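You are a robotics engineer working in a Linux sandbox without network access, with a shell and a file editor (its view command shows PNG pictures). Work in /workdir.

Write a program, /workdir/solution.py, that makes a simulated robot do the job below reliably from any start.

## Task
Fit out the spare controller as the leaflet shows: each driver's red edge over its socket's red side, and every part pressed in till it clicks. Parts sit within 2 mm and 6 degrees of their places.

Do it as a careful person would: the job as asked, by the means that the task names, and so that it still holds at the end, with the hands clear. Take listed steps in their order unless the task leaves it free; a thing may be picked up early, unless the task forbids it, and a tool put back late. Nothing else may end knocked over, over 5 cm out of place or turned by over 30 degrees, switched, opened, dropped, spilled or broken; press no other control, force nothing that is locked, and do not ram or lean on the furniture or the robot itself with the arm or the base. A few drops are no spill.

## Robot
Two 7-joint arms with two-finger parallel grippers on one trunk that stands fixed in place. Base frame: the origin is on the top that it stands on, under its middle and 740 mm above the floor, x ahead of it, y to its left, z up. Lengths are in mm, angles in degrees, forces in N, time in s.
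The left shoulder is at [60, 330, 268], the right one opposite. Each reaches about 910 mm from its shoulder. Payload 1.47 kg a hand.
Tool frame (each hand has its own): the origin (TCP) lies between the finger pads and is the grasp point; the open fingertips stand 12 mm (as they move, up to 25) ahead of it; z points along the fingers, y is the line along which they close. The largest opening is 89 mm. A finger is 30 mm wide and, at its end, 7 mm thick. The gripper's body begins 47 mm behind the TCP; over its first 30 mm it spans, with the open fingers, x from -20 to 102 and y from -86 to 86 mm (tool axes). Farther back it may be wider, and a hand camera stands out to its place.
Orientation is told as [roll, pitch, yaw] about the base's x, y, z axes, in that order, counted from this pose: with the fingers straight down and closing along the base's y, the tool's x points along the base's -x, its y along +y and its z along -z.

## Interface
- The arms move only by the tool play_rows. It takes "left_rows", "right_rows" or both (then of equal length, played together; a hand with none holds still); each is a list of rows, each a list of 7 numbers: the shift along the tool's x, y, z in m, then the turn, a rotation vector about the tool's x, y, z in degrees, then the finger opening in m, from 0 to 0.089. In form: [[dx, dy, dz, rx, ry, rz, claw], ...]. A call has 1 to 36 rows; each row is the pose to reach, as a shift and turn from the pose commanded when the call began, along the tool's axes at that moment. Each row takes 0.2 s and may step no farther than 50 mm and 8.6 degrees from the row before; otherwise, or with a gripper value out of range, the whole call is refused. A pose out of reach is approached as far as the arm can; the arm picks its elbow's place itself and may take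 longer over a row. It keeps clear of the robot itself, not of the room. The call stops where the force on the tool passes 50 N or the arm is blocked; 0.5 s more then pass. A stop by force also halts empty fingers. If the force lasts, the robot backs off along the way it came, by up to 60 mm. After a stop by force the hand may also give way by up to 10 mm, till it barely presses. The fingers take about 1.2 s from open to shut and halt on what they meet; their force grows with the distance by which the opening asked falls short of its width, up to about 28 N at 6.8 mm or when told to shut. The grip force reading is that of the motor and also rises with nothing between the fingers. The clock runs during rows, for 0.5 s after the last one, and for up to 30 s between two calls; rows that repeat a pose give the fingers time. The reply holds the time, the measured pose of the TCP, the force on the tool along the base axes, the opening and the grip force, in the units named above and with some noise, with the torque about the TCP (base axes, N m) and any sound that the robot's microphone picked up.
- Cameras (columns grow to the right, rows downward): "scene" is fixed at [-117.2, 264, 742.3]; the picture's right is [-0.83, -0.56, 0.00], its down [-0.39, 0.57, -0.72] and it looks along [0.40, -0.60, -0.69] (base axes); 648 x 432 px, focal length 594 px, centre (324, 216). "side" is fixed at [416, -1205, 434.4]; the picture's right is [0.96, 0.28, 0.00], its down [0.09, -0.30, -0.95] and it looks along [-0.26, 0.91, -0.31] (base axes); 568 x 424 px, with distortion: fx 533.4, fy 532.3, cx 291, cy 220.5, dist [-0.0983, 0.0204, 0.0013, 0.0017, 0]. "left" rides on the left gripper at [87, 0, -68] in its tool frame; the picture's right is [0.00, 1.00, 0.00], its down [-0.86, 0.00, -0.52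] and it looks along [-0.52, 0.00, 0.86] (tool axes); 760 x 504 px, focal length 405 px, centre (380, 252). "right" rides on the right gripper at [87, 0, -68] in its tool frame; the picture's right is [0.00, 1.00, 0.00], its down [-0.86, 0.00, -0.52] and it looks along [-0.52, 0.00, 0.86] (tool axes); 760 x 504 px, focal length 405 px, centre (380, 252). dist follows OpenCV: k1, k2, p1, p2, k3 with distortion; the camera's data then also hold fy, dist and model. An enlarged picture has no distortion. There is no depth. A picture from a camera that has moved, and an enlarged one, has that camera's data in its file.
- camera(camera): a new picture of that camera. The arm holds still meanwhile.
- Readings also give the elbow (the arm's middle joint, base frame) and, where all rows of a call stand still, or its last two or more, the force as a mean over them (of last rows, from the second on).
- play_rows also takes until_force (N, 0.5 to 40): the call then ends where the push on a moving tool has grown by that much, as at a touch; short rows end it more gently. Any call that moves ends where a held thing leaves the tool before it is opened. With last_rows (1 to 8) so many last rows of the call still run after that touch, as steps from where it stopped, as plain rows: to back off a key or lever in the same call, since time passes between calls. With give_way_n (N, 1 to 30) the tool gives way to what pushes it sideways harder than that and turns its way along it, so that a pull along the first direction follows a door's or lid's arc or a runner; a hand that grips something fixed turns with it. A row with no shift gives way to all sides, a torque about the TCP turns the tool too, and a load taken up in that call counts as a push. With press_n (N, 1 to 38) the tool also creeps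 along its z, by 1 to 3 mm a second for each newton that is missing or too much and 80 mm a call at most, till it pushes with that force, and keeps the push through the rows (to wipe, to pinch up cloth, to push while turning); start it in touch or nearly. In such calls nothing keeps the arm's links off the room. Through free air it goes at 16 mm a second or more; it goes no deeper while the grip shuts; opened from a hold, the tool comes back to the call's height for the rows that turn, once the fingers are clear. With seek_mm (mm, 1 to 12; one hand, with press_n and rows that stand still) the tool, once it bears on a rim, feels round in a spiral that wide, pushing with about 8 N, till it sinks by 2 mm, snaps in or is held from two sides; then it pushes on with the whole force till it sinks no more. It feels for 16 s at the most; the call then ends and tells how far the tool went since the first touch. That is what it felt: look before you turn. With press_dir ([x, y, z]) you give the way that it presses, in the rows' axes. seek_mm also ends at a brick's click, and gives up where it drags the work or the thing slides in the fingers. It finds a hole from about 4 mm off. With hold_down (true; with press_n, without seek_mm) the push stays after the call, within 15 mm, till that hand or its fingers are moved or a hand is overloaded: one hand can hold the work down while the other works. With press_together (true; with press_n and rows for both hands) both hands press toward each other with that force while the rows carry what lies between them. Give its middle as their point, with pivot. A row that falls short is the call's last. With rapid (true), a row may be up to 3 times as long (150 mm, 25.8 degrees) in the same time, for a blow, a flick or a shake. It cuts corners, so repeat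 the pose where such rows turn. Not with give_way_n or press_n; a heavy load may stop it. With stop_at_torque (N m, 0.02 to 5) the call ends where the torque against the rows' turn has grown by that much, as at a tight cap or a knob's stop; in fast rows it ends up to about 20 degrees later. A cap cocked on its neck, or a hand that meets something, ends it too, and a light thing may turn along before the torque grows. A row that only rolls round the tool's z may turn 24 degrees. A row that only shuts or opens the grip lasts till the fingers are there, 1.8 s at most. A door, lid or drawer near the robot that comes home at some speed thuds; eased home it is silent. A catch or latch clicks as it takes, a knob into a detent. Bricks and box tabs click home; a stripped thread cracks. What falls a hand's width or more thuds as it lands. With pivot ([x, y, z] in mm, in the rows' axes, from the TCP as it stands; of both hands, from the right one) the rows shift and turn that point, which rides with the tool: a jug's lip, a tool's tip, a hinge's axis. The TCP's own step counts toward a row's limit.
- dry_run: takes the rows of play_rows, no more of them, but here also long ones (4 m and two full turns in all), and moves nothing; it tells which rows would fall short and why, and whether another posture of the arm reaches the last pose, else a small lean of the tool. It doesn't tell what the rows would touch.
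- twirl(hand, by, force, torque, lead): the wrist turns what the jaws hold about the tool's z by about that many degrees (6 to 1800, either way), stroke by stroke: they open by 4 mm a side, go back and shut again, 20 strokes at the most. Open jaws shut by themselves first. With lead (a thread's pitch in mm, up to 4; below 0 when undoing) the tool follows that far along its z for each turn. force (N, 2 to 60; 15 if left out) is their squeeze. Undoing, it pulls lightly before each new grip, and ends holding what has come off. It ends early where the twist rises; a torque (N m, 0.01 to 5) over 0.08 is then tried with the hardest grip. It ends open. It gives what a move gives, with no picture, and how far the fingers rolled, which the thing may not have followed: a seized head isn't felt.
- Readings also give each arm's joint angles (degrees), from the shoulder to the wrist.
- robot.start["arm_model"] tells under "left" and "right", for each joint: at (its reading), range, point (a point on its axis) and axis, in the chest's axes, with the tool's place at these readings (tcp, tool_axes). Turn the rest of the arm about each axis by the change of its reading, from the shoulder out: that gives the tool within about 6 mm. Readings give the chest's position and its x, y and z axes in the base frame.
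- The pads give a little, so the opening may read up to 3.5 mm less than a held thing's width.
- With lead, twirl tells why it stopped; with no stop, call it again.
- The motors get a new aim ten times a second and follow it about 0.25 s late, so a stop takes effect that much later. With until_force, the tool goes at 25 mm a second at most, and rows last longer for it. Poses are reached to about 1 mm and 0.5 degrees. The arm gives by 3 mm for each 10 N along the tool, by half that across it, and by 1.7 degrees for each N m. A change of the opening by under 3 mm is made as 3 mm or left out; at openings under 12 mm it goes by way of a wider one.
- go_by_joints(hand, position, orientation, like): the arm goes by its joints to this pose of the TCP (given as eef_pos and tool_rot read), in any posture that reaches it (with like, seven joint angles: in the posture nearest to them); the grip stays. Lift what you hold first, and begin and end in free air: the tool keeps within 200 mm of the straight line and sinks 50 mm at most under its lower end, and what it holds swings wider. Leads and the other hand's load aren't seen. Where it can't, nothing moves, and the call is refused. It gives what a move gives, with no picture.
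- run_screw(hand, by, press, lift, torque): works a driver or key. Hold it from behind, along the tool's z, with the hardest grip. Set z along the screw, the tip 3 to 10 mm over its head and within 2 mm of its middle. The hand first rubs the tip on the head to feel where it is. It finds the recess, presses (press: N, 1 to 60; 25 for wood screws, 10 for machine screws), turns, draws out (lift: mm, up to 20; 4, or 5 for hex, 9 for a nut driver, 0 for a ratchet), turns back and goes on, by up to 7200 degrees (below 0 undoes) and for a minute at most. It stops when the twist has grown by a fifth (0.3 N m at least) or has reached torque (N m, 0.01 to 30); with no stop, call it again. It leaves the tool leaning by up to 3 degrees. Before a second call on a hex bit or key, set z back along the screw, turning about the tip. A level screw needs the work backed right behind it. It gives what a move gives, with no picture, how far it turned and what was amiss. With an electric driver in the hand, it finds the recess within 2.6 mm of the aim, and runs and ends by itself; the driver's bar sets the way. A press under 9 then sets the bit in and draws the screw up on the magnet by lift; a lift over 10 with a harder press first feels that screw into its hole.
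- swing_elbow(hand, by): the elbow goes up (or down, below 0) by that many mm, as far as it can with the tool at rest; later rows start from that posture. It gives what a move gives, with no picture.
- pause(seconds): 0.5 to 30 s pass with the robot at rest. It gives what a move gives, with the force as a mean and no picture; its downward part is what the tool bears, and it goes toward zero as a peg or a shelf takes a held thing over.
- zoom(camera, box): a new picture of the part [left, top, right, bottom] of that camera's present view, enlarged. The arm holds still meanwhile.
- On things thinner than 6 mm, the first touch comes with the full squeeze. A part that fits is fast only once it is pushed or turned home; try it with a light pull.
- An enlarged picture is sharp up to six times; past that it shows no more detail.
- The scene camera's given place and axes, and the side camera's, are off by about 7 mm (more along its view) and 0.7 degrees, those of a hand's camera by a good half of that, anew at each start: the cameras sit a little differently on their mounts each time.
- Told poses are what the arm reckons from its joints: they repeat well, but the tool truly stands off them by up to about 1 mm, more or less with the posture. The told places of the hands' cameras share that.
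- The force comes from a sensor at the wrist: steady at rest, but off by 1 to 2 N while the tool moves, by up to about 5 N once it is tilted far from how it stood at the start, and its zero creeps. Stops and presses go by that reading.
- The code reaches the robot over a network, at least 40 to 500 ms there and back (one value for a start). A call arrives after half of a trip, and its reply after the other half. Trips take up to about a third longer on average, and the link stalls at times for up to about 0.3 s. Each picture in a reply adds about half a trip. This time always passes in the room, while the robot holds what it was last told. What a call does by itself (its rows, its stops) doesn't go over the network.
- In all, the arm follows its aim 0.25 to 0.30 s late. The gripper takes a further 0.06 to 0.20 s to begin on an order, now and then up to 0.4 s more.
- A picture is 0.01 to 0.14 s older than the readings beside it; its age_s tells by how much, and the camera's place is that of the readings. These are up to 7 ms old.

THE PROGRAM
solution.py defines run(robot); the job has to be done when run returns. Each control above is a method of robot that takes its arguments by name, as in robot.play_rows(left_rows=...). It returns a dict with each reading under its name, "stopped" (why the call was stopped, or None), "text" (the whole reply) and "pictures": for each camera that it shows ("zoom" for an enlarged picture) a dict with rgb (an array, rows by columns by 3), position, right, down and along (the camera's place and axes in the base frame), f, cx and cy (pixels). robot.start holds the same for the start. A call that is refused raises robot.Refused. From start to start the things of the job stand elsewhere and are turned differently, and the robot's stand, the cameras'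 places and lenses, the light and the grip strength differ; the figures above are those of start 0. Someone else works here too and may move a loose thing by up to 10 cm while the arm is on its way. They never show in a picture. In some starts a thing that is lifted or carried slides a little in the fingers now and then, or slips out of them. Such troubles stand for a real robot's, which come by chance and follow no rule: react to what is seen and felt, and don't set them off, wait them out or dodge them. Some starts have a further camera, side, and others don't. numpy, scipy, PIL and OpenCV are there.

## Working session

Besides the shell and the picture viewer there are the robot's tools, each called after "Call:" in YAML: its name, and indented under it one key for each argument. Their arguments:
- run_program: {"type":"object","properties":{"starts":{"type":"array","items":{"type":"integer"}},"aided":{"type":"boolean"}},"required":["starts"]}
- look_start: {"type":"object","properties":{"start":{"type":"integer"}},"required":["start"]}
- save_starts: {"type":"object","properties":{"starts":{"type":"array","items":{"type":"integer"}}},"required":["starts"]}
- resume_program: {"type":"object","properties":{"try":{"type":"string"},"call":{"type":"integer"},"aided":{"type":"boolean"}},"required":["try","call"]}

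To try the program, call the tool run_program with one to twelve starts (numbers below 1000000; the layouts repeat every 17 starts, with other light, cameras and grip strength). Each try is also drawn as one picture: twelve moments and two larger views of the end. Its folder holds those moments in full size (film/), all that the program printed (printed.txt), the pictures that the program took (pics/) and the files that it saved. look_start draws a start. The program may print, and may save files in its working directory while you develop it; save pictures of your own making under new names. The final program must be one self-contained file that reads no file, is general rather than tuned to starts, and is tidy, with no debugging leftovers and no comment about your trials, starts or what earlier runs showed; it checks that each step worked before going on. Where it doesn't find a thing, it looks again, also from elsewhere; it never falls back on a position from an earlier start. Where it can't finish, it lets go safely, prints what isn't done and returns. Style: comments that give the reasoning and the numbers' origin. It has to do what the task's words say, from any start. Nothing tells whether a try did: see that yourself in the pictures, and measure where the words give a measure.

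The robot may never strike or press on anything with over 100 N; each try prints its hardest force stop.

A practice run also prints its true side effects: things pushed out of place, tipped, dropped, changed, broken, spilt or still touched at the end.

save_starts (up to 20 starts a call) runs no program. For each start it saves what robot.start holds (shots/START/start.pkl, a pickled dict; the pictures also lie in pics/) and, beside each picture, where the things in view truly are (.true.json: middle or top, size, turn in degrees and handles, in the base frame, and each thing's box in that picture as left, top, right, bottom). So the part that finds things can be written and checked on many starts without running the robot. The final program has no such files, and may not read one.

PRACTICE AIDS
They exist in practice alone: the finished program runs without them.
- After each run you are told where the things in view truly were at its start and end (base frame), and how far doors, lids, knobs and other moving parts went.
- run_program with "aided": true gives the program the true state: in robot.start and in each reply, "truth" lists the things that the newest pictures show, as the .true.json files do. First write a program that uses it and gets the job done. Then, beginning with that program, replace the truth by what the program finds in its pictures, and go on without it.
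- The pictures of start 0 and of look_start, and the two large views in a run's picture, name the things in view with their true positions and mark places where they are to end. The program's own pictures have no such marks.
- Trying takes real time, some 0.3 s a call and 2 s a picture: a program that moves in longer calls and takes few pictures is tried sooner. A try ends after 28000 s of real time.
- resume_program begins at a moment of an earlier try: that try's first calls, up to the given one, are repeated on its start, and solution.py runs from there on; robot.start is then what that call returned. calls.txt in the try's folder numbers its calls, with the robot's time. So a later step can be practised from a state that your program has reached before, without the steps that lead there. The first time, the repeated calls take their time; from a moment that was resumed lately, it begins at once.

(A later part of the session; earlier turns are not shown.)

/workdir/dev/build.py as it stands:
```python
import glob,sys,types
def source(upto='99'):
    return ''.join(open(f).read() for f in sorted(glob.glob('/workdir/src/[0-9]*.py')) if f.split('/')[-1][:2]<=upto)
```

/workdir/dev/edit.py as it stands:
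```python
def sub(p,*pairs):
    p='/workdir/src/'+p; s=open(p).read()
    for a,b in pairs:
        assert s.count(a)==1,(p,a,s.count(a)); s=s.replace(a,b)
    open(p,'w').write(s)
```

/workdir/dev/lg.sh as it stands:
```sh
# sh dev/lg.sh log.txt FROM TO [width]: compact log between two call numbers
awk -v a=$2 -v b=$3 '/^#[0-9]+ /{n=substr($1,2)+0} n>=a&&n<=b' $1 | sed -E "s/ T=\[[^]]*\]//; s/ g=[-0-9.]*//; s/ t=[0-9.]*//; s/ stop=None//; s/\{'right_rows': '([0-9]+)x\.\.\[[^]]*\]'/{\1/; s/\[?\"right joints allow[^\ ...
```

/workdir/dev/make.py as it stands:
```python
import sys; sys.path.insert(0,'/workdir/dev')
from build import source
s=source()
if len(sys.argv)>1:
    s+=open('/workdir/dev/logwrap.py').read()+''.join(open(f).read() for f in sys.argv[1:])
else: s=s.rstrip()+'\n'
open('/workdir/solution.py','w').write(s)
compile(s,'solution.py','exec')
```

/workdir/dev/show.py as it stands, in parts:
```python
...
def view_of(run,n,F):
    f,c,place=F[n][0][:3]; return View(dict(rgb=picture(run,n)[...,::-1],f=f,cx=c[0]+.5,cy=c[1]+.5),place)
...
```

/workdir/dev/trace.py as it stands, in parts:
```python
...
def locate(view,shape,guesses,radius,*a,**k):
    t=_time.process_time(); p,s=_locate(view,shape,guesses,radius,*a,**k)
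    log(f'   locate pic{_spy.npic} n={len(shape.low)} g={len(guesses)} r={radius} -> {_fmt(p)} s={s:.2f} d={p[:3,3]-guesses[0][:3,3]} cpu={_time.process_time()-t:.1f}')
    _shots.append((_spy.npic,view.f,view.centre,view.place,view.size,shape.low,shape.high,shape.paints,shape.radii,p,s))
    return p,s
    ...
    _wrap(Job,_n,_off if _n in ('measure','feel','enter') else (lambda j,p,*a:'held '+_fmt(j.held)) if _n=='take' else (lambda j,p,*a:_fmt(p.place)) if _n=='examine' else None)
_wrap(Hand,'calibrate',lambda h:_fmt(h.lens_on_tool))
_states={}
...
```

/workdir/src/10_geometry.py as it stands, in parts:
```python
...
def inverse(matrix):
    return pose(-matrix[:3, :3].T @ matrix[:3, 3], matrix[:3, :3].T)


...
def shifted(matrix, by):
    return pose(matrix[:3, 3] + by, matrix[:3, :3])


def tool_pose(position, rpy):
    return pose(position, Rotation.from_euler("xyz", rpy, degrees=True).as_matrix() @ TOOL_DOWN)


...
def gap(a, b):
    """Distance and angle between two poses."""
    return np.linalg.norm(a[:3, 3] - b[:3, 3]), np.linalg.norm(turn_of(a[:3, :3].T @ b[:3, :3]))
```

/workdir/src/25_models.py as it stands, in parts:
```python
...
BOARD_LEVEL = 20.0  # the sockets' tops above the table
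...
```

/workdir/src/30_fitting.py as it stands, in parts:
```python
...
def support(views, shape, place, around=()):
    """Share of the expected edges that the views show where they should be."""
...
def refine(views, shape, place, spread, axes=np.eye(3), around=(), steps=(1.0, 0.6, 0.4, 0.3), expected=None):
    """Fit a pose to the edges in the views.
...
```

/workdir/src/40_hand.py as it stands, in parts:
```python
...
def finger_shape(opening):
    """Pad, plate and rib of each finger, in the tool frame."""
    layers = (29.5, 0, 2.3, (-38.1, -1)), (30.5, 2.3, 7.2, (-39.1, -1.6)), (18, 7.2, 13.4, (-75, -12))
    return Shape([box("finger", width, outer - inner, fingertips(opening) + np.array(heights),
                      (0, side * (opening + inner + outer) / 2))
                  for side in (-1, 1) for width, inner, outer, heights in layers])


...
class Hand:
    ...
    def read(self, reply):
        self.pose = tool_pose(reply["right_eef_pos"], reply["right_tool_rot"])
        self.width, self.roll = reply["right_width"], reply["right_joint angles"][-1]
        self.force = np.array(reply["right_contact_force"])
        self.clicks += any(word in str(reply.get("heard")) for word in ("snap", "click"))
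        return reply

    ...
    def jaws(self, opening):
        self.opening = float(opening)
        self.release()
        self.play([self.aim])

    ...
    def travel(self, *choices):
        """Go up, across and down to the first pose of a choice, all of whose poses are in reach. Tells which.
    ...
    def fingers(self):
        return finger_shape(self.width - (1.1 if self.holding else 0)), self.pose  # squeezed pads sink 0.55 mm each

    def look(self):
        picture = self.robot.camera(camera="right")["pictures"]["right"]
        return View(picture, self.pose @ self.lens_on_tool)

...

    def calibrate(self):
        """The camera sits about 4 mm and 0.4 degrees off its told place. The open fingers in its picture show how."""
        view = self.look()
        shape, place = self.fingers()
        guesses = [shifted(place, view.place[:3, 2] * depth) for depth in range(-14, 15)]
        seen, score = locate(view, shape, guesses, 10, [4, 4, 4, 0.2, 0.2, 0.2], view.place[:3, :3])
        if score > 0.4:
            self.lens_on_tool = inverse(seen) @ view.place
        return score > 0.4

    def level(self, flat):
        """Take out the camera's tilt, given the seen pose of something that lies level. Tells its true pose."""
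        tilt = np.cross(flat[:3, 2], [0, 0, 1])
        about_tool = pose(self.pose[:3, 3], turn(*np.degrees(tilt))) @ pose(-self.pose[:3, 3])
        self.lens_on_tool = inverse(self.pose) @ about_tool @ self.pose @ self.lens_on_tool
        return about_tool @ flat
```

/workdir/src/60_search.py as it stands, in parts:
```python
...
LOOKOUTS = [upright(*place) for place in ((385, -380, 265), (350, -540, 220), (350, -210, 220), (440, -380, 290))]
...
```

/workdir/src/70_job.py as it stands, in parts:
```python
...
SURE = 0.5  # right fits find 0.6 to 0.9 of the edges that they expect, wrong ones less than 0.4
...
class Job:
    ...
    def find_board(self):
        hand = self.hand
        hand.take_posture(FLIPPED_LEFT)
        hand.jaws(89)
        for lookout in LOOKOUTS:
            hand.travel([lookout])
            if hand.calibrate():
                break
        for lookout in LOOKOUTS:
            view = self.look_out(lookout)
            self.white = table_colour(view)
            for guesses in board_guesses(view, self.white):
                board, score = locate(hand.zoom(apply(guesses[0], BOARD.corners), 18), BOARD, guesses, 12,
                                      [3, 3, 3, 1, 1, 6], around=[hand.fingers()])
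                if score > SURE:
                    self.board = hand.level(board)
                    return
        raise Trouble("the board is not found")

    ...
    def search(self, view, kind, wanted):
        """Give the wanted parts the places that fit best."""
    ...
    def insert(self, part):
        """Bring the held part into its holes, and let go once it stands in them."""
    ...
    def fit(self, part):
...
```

```bash
cd /workdir && python3 - <<'EOF'
exec(open('/workdir/dev/edit.py').read())
s=open('/workdir/src/40_hand.py').read()
a=s.index('    def calibrate(self):'); b=s.index('    def level(self, flat):')
sub('40_hand.py',(s[a:b],'''    def calibrate(self, lookouts):
        """The camera sits off its told place, typically by 5 mm along its view and 2.5 mm across it.

        The open fingers show how, where they stand out against the table."""
        self.jaws(89)
        fits = []
        for lookout in lookouts:
            self.travel([lookout])
            view, (shape, place) = self.look(), self.fingers()
            guesses = [shifted(place, view.place[:3, 2] * depth) for depth in range(-28, 29)]
            seen, score = locate(view, shape, guesses, 12, [4, 4, 4, 0.2, 0.2, 0.2], view.place[:3, :3])
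            fits.append((score, inverse(seen) @ view.place))
            if score > 0.6:
                break
        self.lens_on_tool = max(fits, key=lambda fit: fit[0])[1]

'''))
sub('70_job.py',('''        hand.jaws(89)
        for lookout in LOOKOUTS:
            hand.travel([lookout])
            if hand.calibrate():
                break
''','''        hand.calibrate(LOOKOUTS)
'''),
('''                if score > SURE:
                    self.board = hand.level(board)
''','''                if score > SURE and abs(board[2, 3] - BOARD_LEVEL) < 4:  # its height checks the calibration
                    self.board = hand.level(board)
'''))
EOF
sed -i "s/_wrap(Hand,'calibrate',lambda h:/_wrap(Hand,'calibrate',lambda h,*a:/" dev/trace.py
cat > /tmp/c2.py <<'EOF'
import sys; sys.path.insert(0,'/workdir/dev')
from show import *
import re
for run in sorted(glob.glob('/workdir/runs/03[1-8]_*')):
    log=open(run+'/log.txt').read()
    m=re.search(r'#\d+ play_rows.* p=\[([^]]*)\] r=\[([^]]*)\].* w=([\d.]+).*\n>> calibrate.*\n#(\d+) camera',log)
    if not m: continue
    F=fits(run); n=int(m[4]); view=view_of(run,n,F); old,olds=F[n][0][4:6]
    place=tool_pose(eval(m[1]),eval(m[2])); shape=finger_shape(float(m[3]))
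    guesses=[shifted(place,view.place[:3,2]*d) for d in range(-28,29)]
    seen,score=locate(view,shape,guesses,12,[4,4,4,.2,.2,.2],view.place[:3,:3])
    print(run[-11:],f'{olds:.2f} {score:.2f} {gap(seen,old)[0]:.2f}',end=' | ')
EOF
OMP_NUM_THREADS=1 python3 /tmp/c2.py
```

```text
031_start19 0.70 0.70 0.00 | 031_start21 0.74 0.74 0.00 | 031_start22 0.69 0.69 0.00 | 031_start23 0.71 0.71 0.00 | 031_start24 0.73 0.73 0.00 | 031_start25 0.75 0.75 0.00 | 031_start26 0.67 0.67 0.00 | 031_start27 0.68 0.68 0.00 | 032_start28 0.79 0.79 0.00 | 032_start30 0.72 0.71 0.00 | 032_start31 0.70 0.70 0.00 | 032_start32 0.75 0.75 0.00 | 032_start34 0.73 0.73 0.00 | 032_start42 0.67 0.67 0.00 | 036_start35 0.70 0.70 0.00 | 036_start36 0.73 0.73 0.00 | 036_start37 0.73 0.73 0.00 | 036_start38 0.78 0.78 0.00 | 036_start39 0.71 0.71 0.00 | 036_start40 0.72 0.72 0.00 | 036_start41 0.78 0.78 0.00 | 036_start43 0.72 0.72 0.00 | 037_start44 0.69 0.69 0.00 | 037_start45 0.73 0.73 0.00 | 037_start46 0.72 0.72 0.00 | 037_start47 0.73 0.73 0.00 | 037_start48 0.71 0.40 2.09 | 037_start49 0.71 0.71 0.00 | 037_start50 0.75 0.75 0.00 | 037_start51 0.71 0.71 0.01 | 037_start52 0.67 0.67 0.00 | 037_start53 0.74 0.74 0.00 | 037_start54 0.75 0.75 0.02 | 037_start55 0.71 0.71 0.00 | 038_start56 0.73 0.73 0.00 | 038_start57 0.39 0.82 5.20 | 038_start58 0.78 0.78 0.00 | 038_start65 0.69 0.69 0.00 | 
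```

```bash
cd /workdir && cat > /tmp/c3.py <<'EOF'
import sys; sys.path.insert(0,'/workdir/dev')
from show import *
import re,time
cases=[]
for run in sorted(glob.glob('/workdir/runs/03[1-8]_*')):
    log=open(run+'/log.txt').read()
    m=re.search(r'#\d+ play_rows.* p=\[([^]]*)\] r=\[([^]]*)\].* w=([\d.]+).*\n>> calibrate.*\n#(\d+) camera',log)
    if not m or '57' in run[-2:]: continue
    F=fits(run); n=int(m[4]); view=view_of(run,n,F); old,olds=F[n][0][4:6]
    cases.append((run[-11:],view,finger_shape(float(m[3])),old,tool_pose(eval(m[1]),eval(m[2]))))
SP=[4,4,4,.2,.2,.2]
def A(view,shape,place,rad):
    guesses=[shifted(place,view.place[:3,2]*d) for d in range(-28,29)]
    return locate(view,shape,guesses,rad,SP,view.place[:3,:3])
def B(view,shape,place,rad):
    return max((locate(view,shape,[shifted(place,view.place[:3,2]*(d+e)) for e in range(-3,4)],rad,SP,view.place[:3,:3]) for d in range(-21,22,7)),key=lambda f:f[1])
if __name__=='__main__':
  f={'A':A,'B':B}[sys.argv[1]]; rad=float(sys.argv[2])
  rng=np.random.default_rng(0); bad=[];t=time.time()
  for name,view,shape,true,told in cases:
    for k in range(3):
        off=rng.normal(0,[3.7,3.7,7.5]); place=shifted(true,view.place[:3,:3]@off)
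        seen,s=f(view,shape,place,rad)
        if gap(seen,true)[0]>0.7: bad.append((name,off.round(0).tolist(),round(s,2),round(gap(seen,true)[0],1)))
  print(sys.argv[1:],len(bad),'of',3*len(cases),round(time.time()-t),'s'); [print('  ',b) for b in bad[:10]]
EOF
(OMP_NUM_THREADS=1 python3 /tmp/c3.py A 12 > /tmp/a.txt & OMP_NUM_THREADS=1 python3 /tmp/c3.py B 12 >/tmp/b.txt; wait); cat /tmp/a.txt /tmp/b.txt
```

```text
['A', '12'] 13 of 111 109 s
   ('031_start21', [-9.0, -1.0, -9.0], np.float64(0.36), np.float64(3.0))
   ('031_start25', [7.0, 5.0, 3.0], np.float64(0.45), np.float64(0.7))
   ('036_start38', [-9.0, 2.0, -2.0], np.float64(0.39), np.float64(3.5))
   ('036_start43', [-2.0, -7.0, -10.0], np.float64(0.37), np.float64(37.7))
   ('036_start43', [6.0, -5.0, -4.0], np.float64(0.42), np.float64(31.8))
   ('037_start44', [-2.0, -6.0, 5.0], np.float64(0.2), np.float64(39.2))
   ('037_start46', [11.0, -0.0, -15.0], np.float64(0.34), np.float64(3.0))
   ('037_start48', [-4.0, -11.0, -9.0], np.float64(0.2), np.float64(45.0))
   ('037_start51', [-1.0, -5.0, -6.0], np.float64(0.24), np.float64(19.8))
   ('037_start53', [-1.0, -2.0, -22.0], np.float64(0.35), np.float64(2.9))
['B', '12'] 2 of 111 172 s
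   ('037_start52', [10.0, 4.0, -6.0], np.float64(0.35), np.float64(24.7))
   ('037_start55', [-14.0, 1.0, -0.0], np.float64(0.31), np.float64(6.7))
```

```bash
cd /workdir && python3 - <<'EOF'
s=open('/tmp/c3.py').read()
s=s.replace("if __name__","""def C(view,shape,place,rad):
    axes=view.place[:3,:3]; fits=[]
    for x,y in itertools.product((0,-6,6),repeat=2):
        fits.append(locate(view,shape,[shifted(place,axes@[x,y,d]) for d in range(-28,29,2)],rad,SP,axes))
        if fits[-1][1]>0.62: break
    return max(fits,key=lambda f:f[1])
def D(view,shape,place,rad):
    axes=view.place[:3,:3]; fits=[]
    for off in itertools.product((-6,0,6),(-6,0,6),range(-20,21,8)):
        p=refine([view],shape,shifted(place,axes@off),[8,8,8,.2,.2,.2],axes,steps=np.geomspace(rad,0.3,8))
        fits.append((p,support([view],shape,p)))
    return max(fits,key=lambda f:f[1])
if __name__""").replace("{'A':A,'B':B}","{'A':A,'B':B,'C':C,'D':D}")
open('/tmp/c3.py','w').write(s)
EOF
(OMP_NUM_THREADS=1 python3 /tmp/c3.py C 9 > /tmp/a.txt & OMP_NUM_THREADS=1 timeout 560 python3 /tmp/c3.py D 6 >/tmp/b.txt; wait); cat /tmp/a.txt /tmp/b.txt
```

```text
['C', '9'] 1 of 111 72 s
   ('037_start48', [-4.0, -11.0, -9.0], np.float64(0.45), np.float64(40.8))
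['D', '6'] 1 of 111 189 s
   ('037_start55', [-14.0, 1.0, -0.0], np.float64(0.29), np.float64(15.7))
```

```bash
cd /workdir && python3 - <<'EOF'
exec(open('/workdir/dev/edit.py').read())
s=open('/workdir/src/40_hand.py').read()
a=s.index('    def calibrate(self, lookouts):'); b=s.index('    def level(self, flat):')
sub('40_hand.py',(s[a:b],'''    def calibrate(self, lookouts):
        """The camera sits off its told place, typically by 5 mm along its view and 2.5 mm across it.

        The open fingers show how. They are so near that each such shift changes their look, and needs its own guess."""
        self.jaws(89)
        best = 0.0
        for lookout in lookouts:
            self.travel([lookout])
            view, (shape, place) = self.look(), self.fingers()
            axes = view.place[:3, :3]
            for x, y in itertools.product((0, -7, 7), repeat=2):
                guesses = [shifted(place, axes @ [x, y, depth]) for depth in range(-28, 29, 2)]
                seen, score = locate(view, shape, guesses, 10, [4, 4, 4, 0.2, 0.2, 0.2], axes)
                if score > best:
                    best, self.lens_on_tool = score, inverse(seen) @ view.place
                if score > 0.62:
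                    return

'''))
s=open('/tmp/c3.py').read().replace('(0,-6,6),repeat','(0,-7,7),repeat').replace('default_rng(0)','default_rng(int(sys.argv[3]))'); open('/tmp/c3.py','w').write(s)
EOF
(OMP_NUM_THREADS=1 python3 /tmp/c3.py C 10 0 > /tmp/a.txt & OMP_NUM_THREADS=1 timeout 560 python3 /tmp/c3.py C 10 1 >/tmp/b.txt; wait); cat /tmp/a.txt /tmp/b.txt; for s in 58 65 56; do python3 dev/sum.py runs/038_start$s | sed -E 's/( J)+/ J/g' | cut -c1-1400; done
```

```text
['C', '10', '0'] 0 of 111 76 s
['C', '10', '1'] 0 of 111 71 s
== 038_start58 All ten parts are pressed home.
|blue X#1 S DROP ![fit it slipped out of the fingers #38] L(-1°,0.00) HUNT#50 L(82°,0.53) L(81°,0.51) ![fit it is not found #86] L(-1°,0.00) HUNT#98 L(81°,0.57) FETCH#112 down L(103°,0.89) TURN_UP#138 J down *19 e0.05 s0.02 |blue Y#188 s0.76 e0.98 s1.03 P *23 s-0.0 |blue Z#231 *17 e-0.2 s0.05 |gold E1#260 *18 e0.06 s0.04 |gold E2#289 s0.73 e0.99 s0.93 P *28 s-0.0 |red 10 A#333 DROP ![fit it slipped out of the fingers #345] L(87°,0.83) FETCH#358 ![fit the fingers did not close on it #368] L(87°,0.84) FETCH#382 down L(86°,0.83) TURN_UP#410 J *14 e-0.3 s0.05 |blue 15 A#446 DROP ![fit it slipped out of the fingers #459] L(87°,0.85) FETCH#471 down L(86°,0.84) TURN_UP#495 J *12 e0.31 s-0.0 |yellow 20 A#529 DROP ![fit it slipped out of the fingers #542] L(-1°,0.00) HUNT#554 L(70°,0.87) FETCH#568 ![fit the fingers did not close on it #576] L(87°,0.87) FETCH#588 ![fit the fingers met something on their way down #595] L(87°,0.86) FETCH#607 ![fit the fingers met something on their way down #618] L(87°,0.86) FETCH#631 ![fit the fingers met something on their way down #640] L(87°,0.86) FETCH#653 down L(86°,0.84) TURN_UP#687 J *13 e-0.0 s0.06 |relay#721 DROP ![fit it slipped out of the fingers #734] L(82°,0.24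) HUNT#749 L(89°,0.75) FETCH#764 down L(88°,0.76) TURN_UP#791 J down s3.16 e3.42 s3.27 P *18 s-0.3 |bridge#857 s0.76 e0.59 s1.00 P *26 s-0.1
== 038_start65 All ten parts are pressed home.
|blue X#1 S s0.72 e0.98 s1.08 P *22 s0.01 |blue Y#69 *19 e-0.1 s0.02 |blue Z#98 ![fit it is no longer where it was seen #102] S ![fit it slipped out of the fingers #126] L(-1°,0.00) HUNT#139 L(107°,0.43) ![fit it is not found #165] L(-1°,0.00) HUNT#178 L(2°,0.32) down ![fit it is not found #219] L(-1°,0.00) HUNT#232 L(120°,0.78) FETCH#246 J down L(102°,0.90) TURN_UP#414 J down s0.71 e1.04 s1.03 P *23 s-0.0 |gold E1#475 s0.78 e1.01 s0.90 P *25 s-0.0 |gold E2#518 s0.76 e1.09 s0.88 P *27 s-0.0 |red 10 A#562 DROP ![fit it slipped out of the fingers #574] L(-1°,0.00) HUNT#586 L(87°,0.87) FETCH#600 down L(86°,0.82) FETCH#627 J down L(87°,0.80) TURN_UP#657 J ![insert it slipped out of the fingers #671] ![fit it slipped out of the fingers #671] L(-1°,0.00) HUNT#685 L(87°,0.85) FETCH#706 J down L(88°,0.79) TURN_UP#825 J *8 e-0.1 s-0.0 |blue 15 A#856 DROP ![fit it slipped out of the fingers #869] L(87°,0.85) FETCH#882 down L(86°,0.80) TURN_UP#907 J *8 e-0.2 s-0.0 |yellow 20 A#940 DROP ![fit it slipped out of the fingers #953] L(-1°,0.00) HUNT#966 L(173°,0.83) FETCH#980 J down J L(179°,0.82) TURN_UP#1032 J down L(86°,0.84) TURN_UP#1062 J *11 e0.11 s-0.1 |relay#1096 DROP ![fit it slipped out of the fingers #1109] L(84°,0.15) HUNT#1122 L(15°,0.14) L(89°,0.77) FETCH#1147 down L(90°,0.78) TURN_UP#1173 J down s3.44 e3.73 s3.55 P *18 s-0.6 |bridge#1243 s0.84 e0.57 s0.99 P *30 s-0.1
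== 038_start56 All ten parts are pressed home.
|blue X#1 S *24 e-0.2 s0.06 |blue Y#57 *10 e0.05 s0.05 |blue Z#84 ![fit the fingers did not close on it #94] S s0.85 e0.82 s1.11 P *27 s-0.0 |gold E1#156 s0.84 e1.04 s1.02 P *27 s-0.0 |gold E2#200 DROP ![fit it slipped out of the fingers #212] L(-1°,0.00) HUNT#224 L(102°,0.90) FETCH#238 down L(100°,0.79) TURN_UP#266 J down ![insert it slipped out of the fingers #296] ![fit it slipped out of the fingers #296] L(-1°,0.00) HUNT#308 L(87°,0.38) ![fit it is not found #334] L(-1°,0.00) HUNT#346 L(78°,0.32) down ![fit it slipped out of the fingers #382] L(-1°,0.00) HUNT#394 L(112°,0.35) L(120°,0.60) L(179°,0.64) FETCH#432 down L(102°,0.75) FETCH#457 J down L(102°,0.89) TURN_UP#486 J down *16 e0.06 s0.05 |red 10 A#534 DROP ![fit it slipped out of the fingers #547] L(86°,0.83) FETCH#560 down L(83°,0.73) TURN_UP#586 J *13 e0.54 s0.40 |blue 15 A#620 DROP ![fit it slipped out of the fingers #633] L(87°,0.85) FETCH#645 ![fit it slipped out of the fingers #654] L(87°,0.85) FETCH#668 ![fit the fingers did not close on it #676] L(87°,0.75) FETCH#690 down L(83°,0.76) FETCH#717 J down L(83°,0.73) TURN_UP#746 J s2.56 e1.81 s2.55 P *14 s0.09 |yellow 20 A#796 DROP ![fit it slipped out of the fingers #808] L(88°,0.84) FETCH#820 down L(87°,0.67) FETCH#847 J down L(84°,0.75) TURN_UP#875 J s1.80 e1.51 s2.74 P *15 s0.43 |relay#926 DROP ![fit it slipped out of the fingers #938] L(115°,0.46) HUNT#950 L(85
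```

```bash
cd /workdir && sh dev/lg.sh runs/038_start58/log.txt 588 665 165 | grep -E "lying|take|until_force|TROUBLE fit" | head -40; python3 dev/show.py runs/038_start58 2 0.8 -584 -588 -631 -653
```

```text
 lying pic588 -> [ 227.46 -192.54 2.34][-72.74 -63.21 -76.16] tilt=87 s=0.87 cpu=4.2
>> take yellow fuse in the 20 A holder [ 227.46 -192.54 2.34][-72.74 -63.21 -76.16] [ 229.87 -174.74 25.54][135.53 118.46 0. ] (3, np.float64(30.269437100693807))
#593 {22, 'until_force': 3} p=[230.1, -174.8, 38.3] r=[-0.2, 0.0, -97.6] F=[0.6, -0.1, -0.1] w=30.8 q=[90, -38, -65, 173, -57, 42, -3] 
#594 {9, 'until_force': 3} p=[230.2, -174.3, 29.0] r=[-0.1, 0.0, -97.6] F=[0.5, -0.2, 0.0] w=30.8 q=[92, -34, -67, 173, -58, 38, -2] stop=stopped in row 8 TOUCH
#595 {3, 'until_force': 3} p=[230.3, -174.3, 29.0] r=[-0.1, 0.0, -97.6] F=[0.1, 0.1, -0.3] w=30.8 q=[92, -34, -67, 173, -58, 38, -2] stop=stopped in row 2 TOUCH
<< TROUBLE take the fingers met something on their way down
<< TROUBLE fit the fingers met something on their way down
 lying pic607 -> [ 227.37 -192.71 1.57][-61.66 70.78 64.98] tilt=87 s=0.86 cpu=4.2
>> take yellow fuse in the 20 A holder [ 227.37 -192.71 1.57][-61.66 70.78 64.98] [ 229.11 -179.72 27.86][-110.72 126.48 14.58] (3, np.float64(30.264222606885966))
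#616 {22, 'until_force': 3} p=[228.9, -179.4, 40.7] r=[0.1, -15.1, 82.3] F=[0.1, 0.5, -0.4] w=31.6 q=[75, -61, -82, 180, -79, 46, 171] 
#617 {9, 'until_force': 3} p=[229.7, -179.3, 29.3] r=[0.1, -15.0, 82.3] F=[-0.1, 0.3, 0.4] w=31.6 q=[78, -57, -87, 179, -84, 42, 173] stop=stopped in row 9 TOUCH
#618 {2, 'until_force': 3} p=[229.8, -179.4, 29.3] r=[0.1, -15.1, 82.3] F=[0.2, 0.3, -0.1] w=31.6 q=[78, -57, -87, 179, -84, 42, 173] stop=stopped in row 2 TOUCH
<< TROUBLE take the fingers met something on their way down
<< TROUBLE fit the fingers met something on their way down
 lying pic631 -> [ 227.41 -192.51 1.47][-61.58 70.93 65.04] tilt=87 s=0.86 cpu=4.2
>> take yellow fuse in the 20 A holder [ 227.41 -192.51 1.47][-61.58 70.93 65.04] [ 229.16 -179.52 27.73][-110.67 126.52 14.57] (3, np.float64(30.277891899950646))
#638 {22, 'until_force': 3} p=[229.1, -179.2, 40.4] r=[-0.1, -15.1, 82.4] F=[-0.1, 0.1, -0.2] w=31.6 q=[75, -60, -82, 180, -79, 45, 171] 
#639 {9, 'until_force': 3} p=[229.0, -178.9, 29.4] r=[-0.2, -15.1, 82.5] F=[-0.2, 0.1, 0.5] w=31.6 q=[78, -56, -87, 179, -84, 41, 174] stop=stopped in row 9 TOUCH
#640 {2, 'until_force': 3} p=[229.0, -178.9, 29.4] r=[-0.2, -15.1, 82.4] F=[-0.2, 0.5, -0.4] w=31.6 q=[78, -56, -87, 179, -84, 41, 174] stop=stopped in row 2 TOUCH
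<< TROUBLE take the fingers met something on their way down
<< TROUBLE fit the fingers met something on their way down
 lying pic653 -> [ 227.34 -192.39 2.06][-72.41 -62.86 -76.15] tilt=87 s=0.86 cpu=4.8
>> take yellow fuse in the 20 A holder [ 227.34 -192.39 2.06][-72.41 -62.86 -76.15] [ 229.07 -179.4 28.39][-127.35 -111.56 -16.77] (3, np.float64(30.28455036646716))
#663 {22, 'until_force': 3} p=[229.0, -179.1, 41.3] r=[0.0, 15.1, -97.3] F=[-0.4, 0.3, 0.0] w=30.8 q=[77, -92, -94, 179, -92, 76, -7] 
#664 {9, 'until_force': 3} p=[229.3, -179.1, 29.4] r=[0.0, 15.1, -97.3] F=[-0.3, 0.5, 0.0] w=30.8 q=[77, -90, -98, 179, -97, 75, -7] stop=stopped in row 9 TOUCH
#665 {2, 'until_force': 3} p=[229.4, -179.0, 29.4] r=[0.0, 15.1, -97.3] F=[-0.1, 0.3, -0.3] w=30.8 q=[77, -90, -98, 179, -97, 75, -7] stop=stopped in row 2 TOUCHTraceback (most recent call last):
  File "/workdir/dev/show.py", line 32, in <module>
    im=picture(run,abs(n))
  File "/workdir/dev/show.py", line 14, in picture
    return cv2.imread(files[calls.index(n)])
                            ~~~~~~~~~~~^^^
ValueError: 584 is not in list
```

```bash
cd /workdir; python3 dev/make.py dev/trace.py
```

```text
(no output)
```

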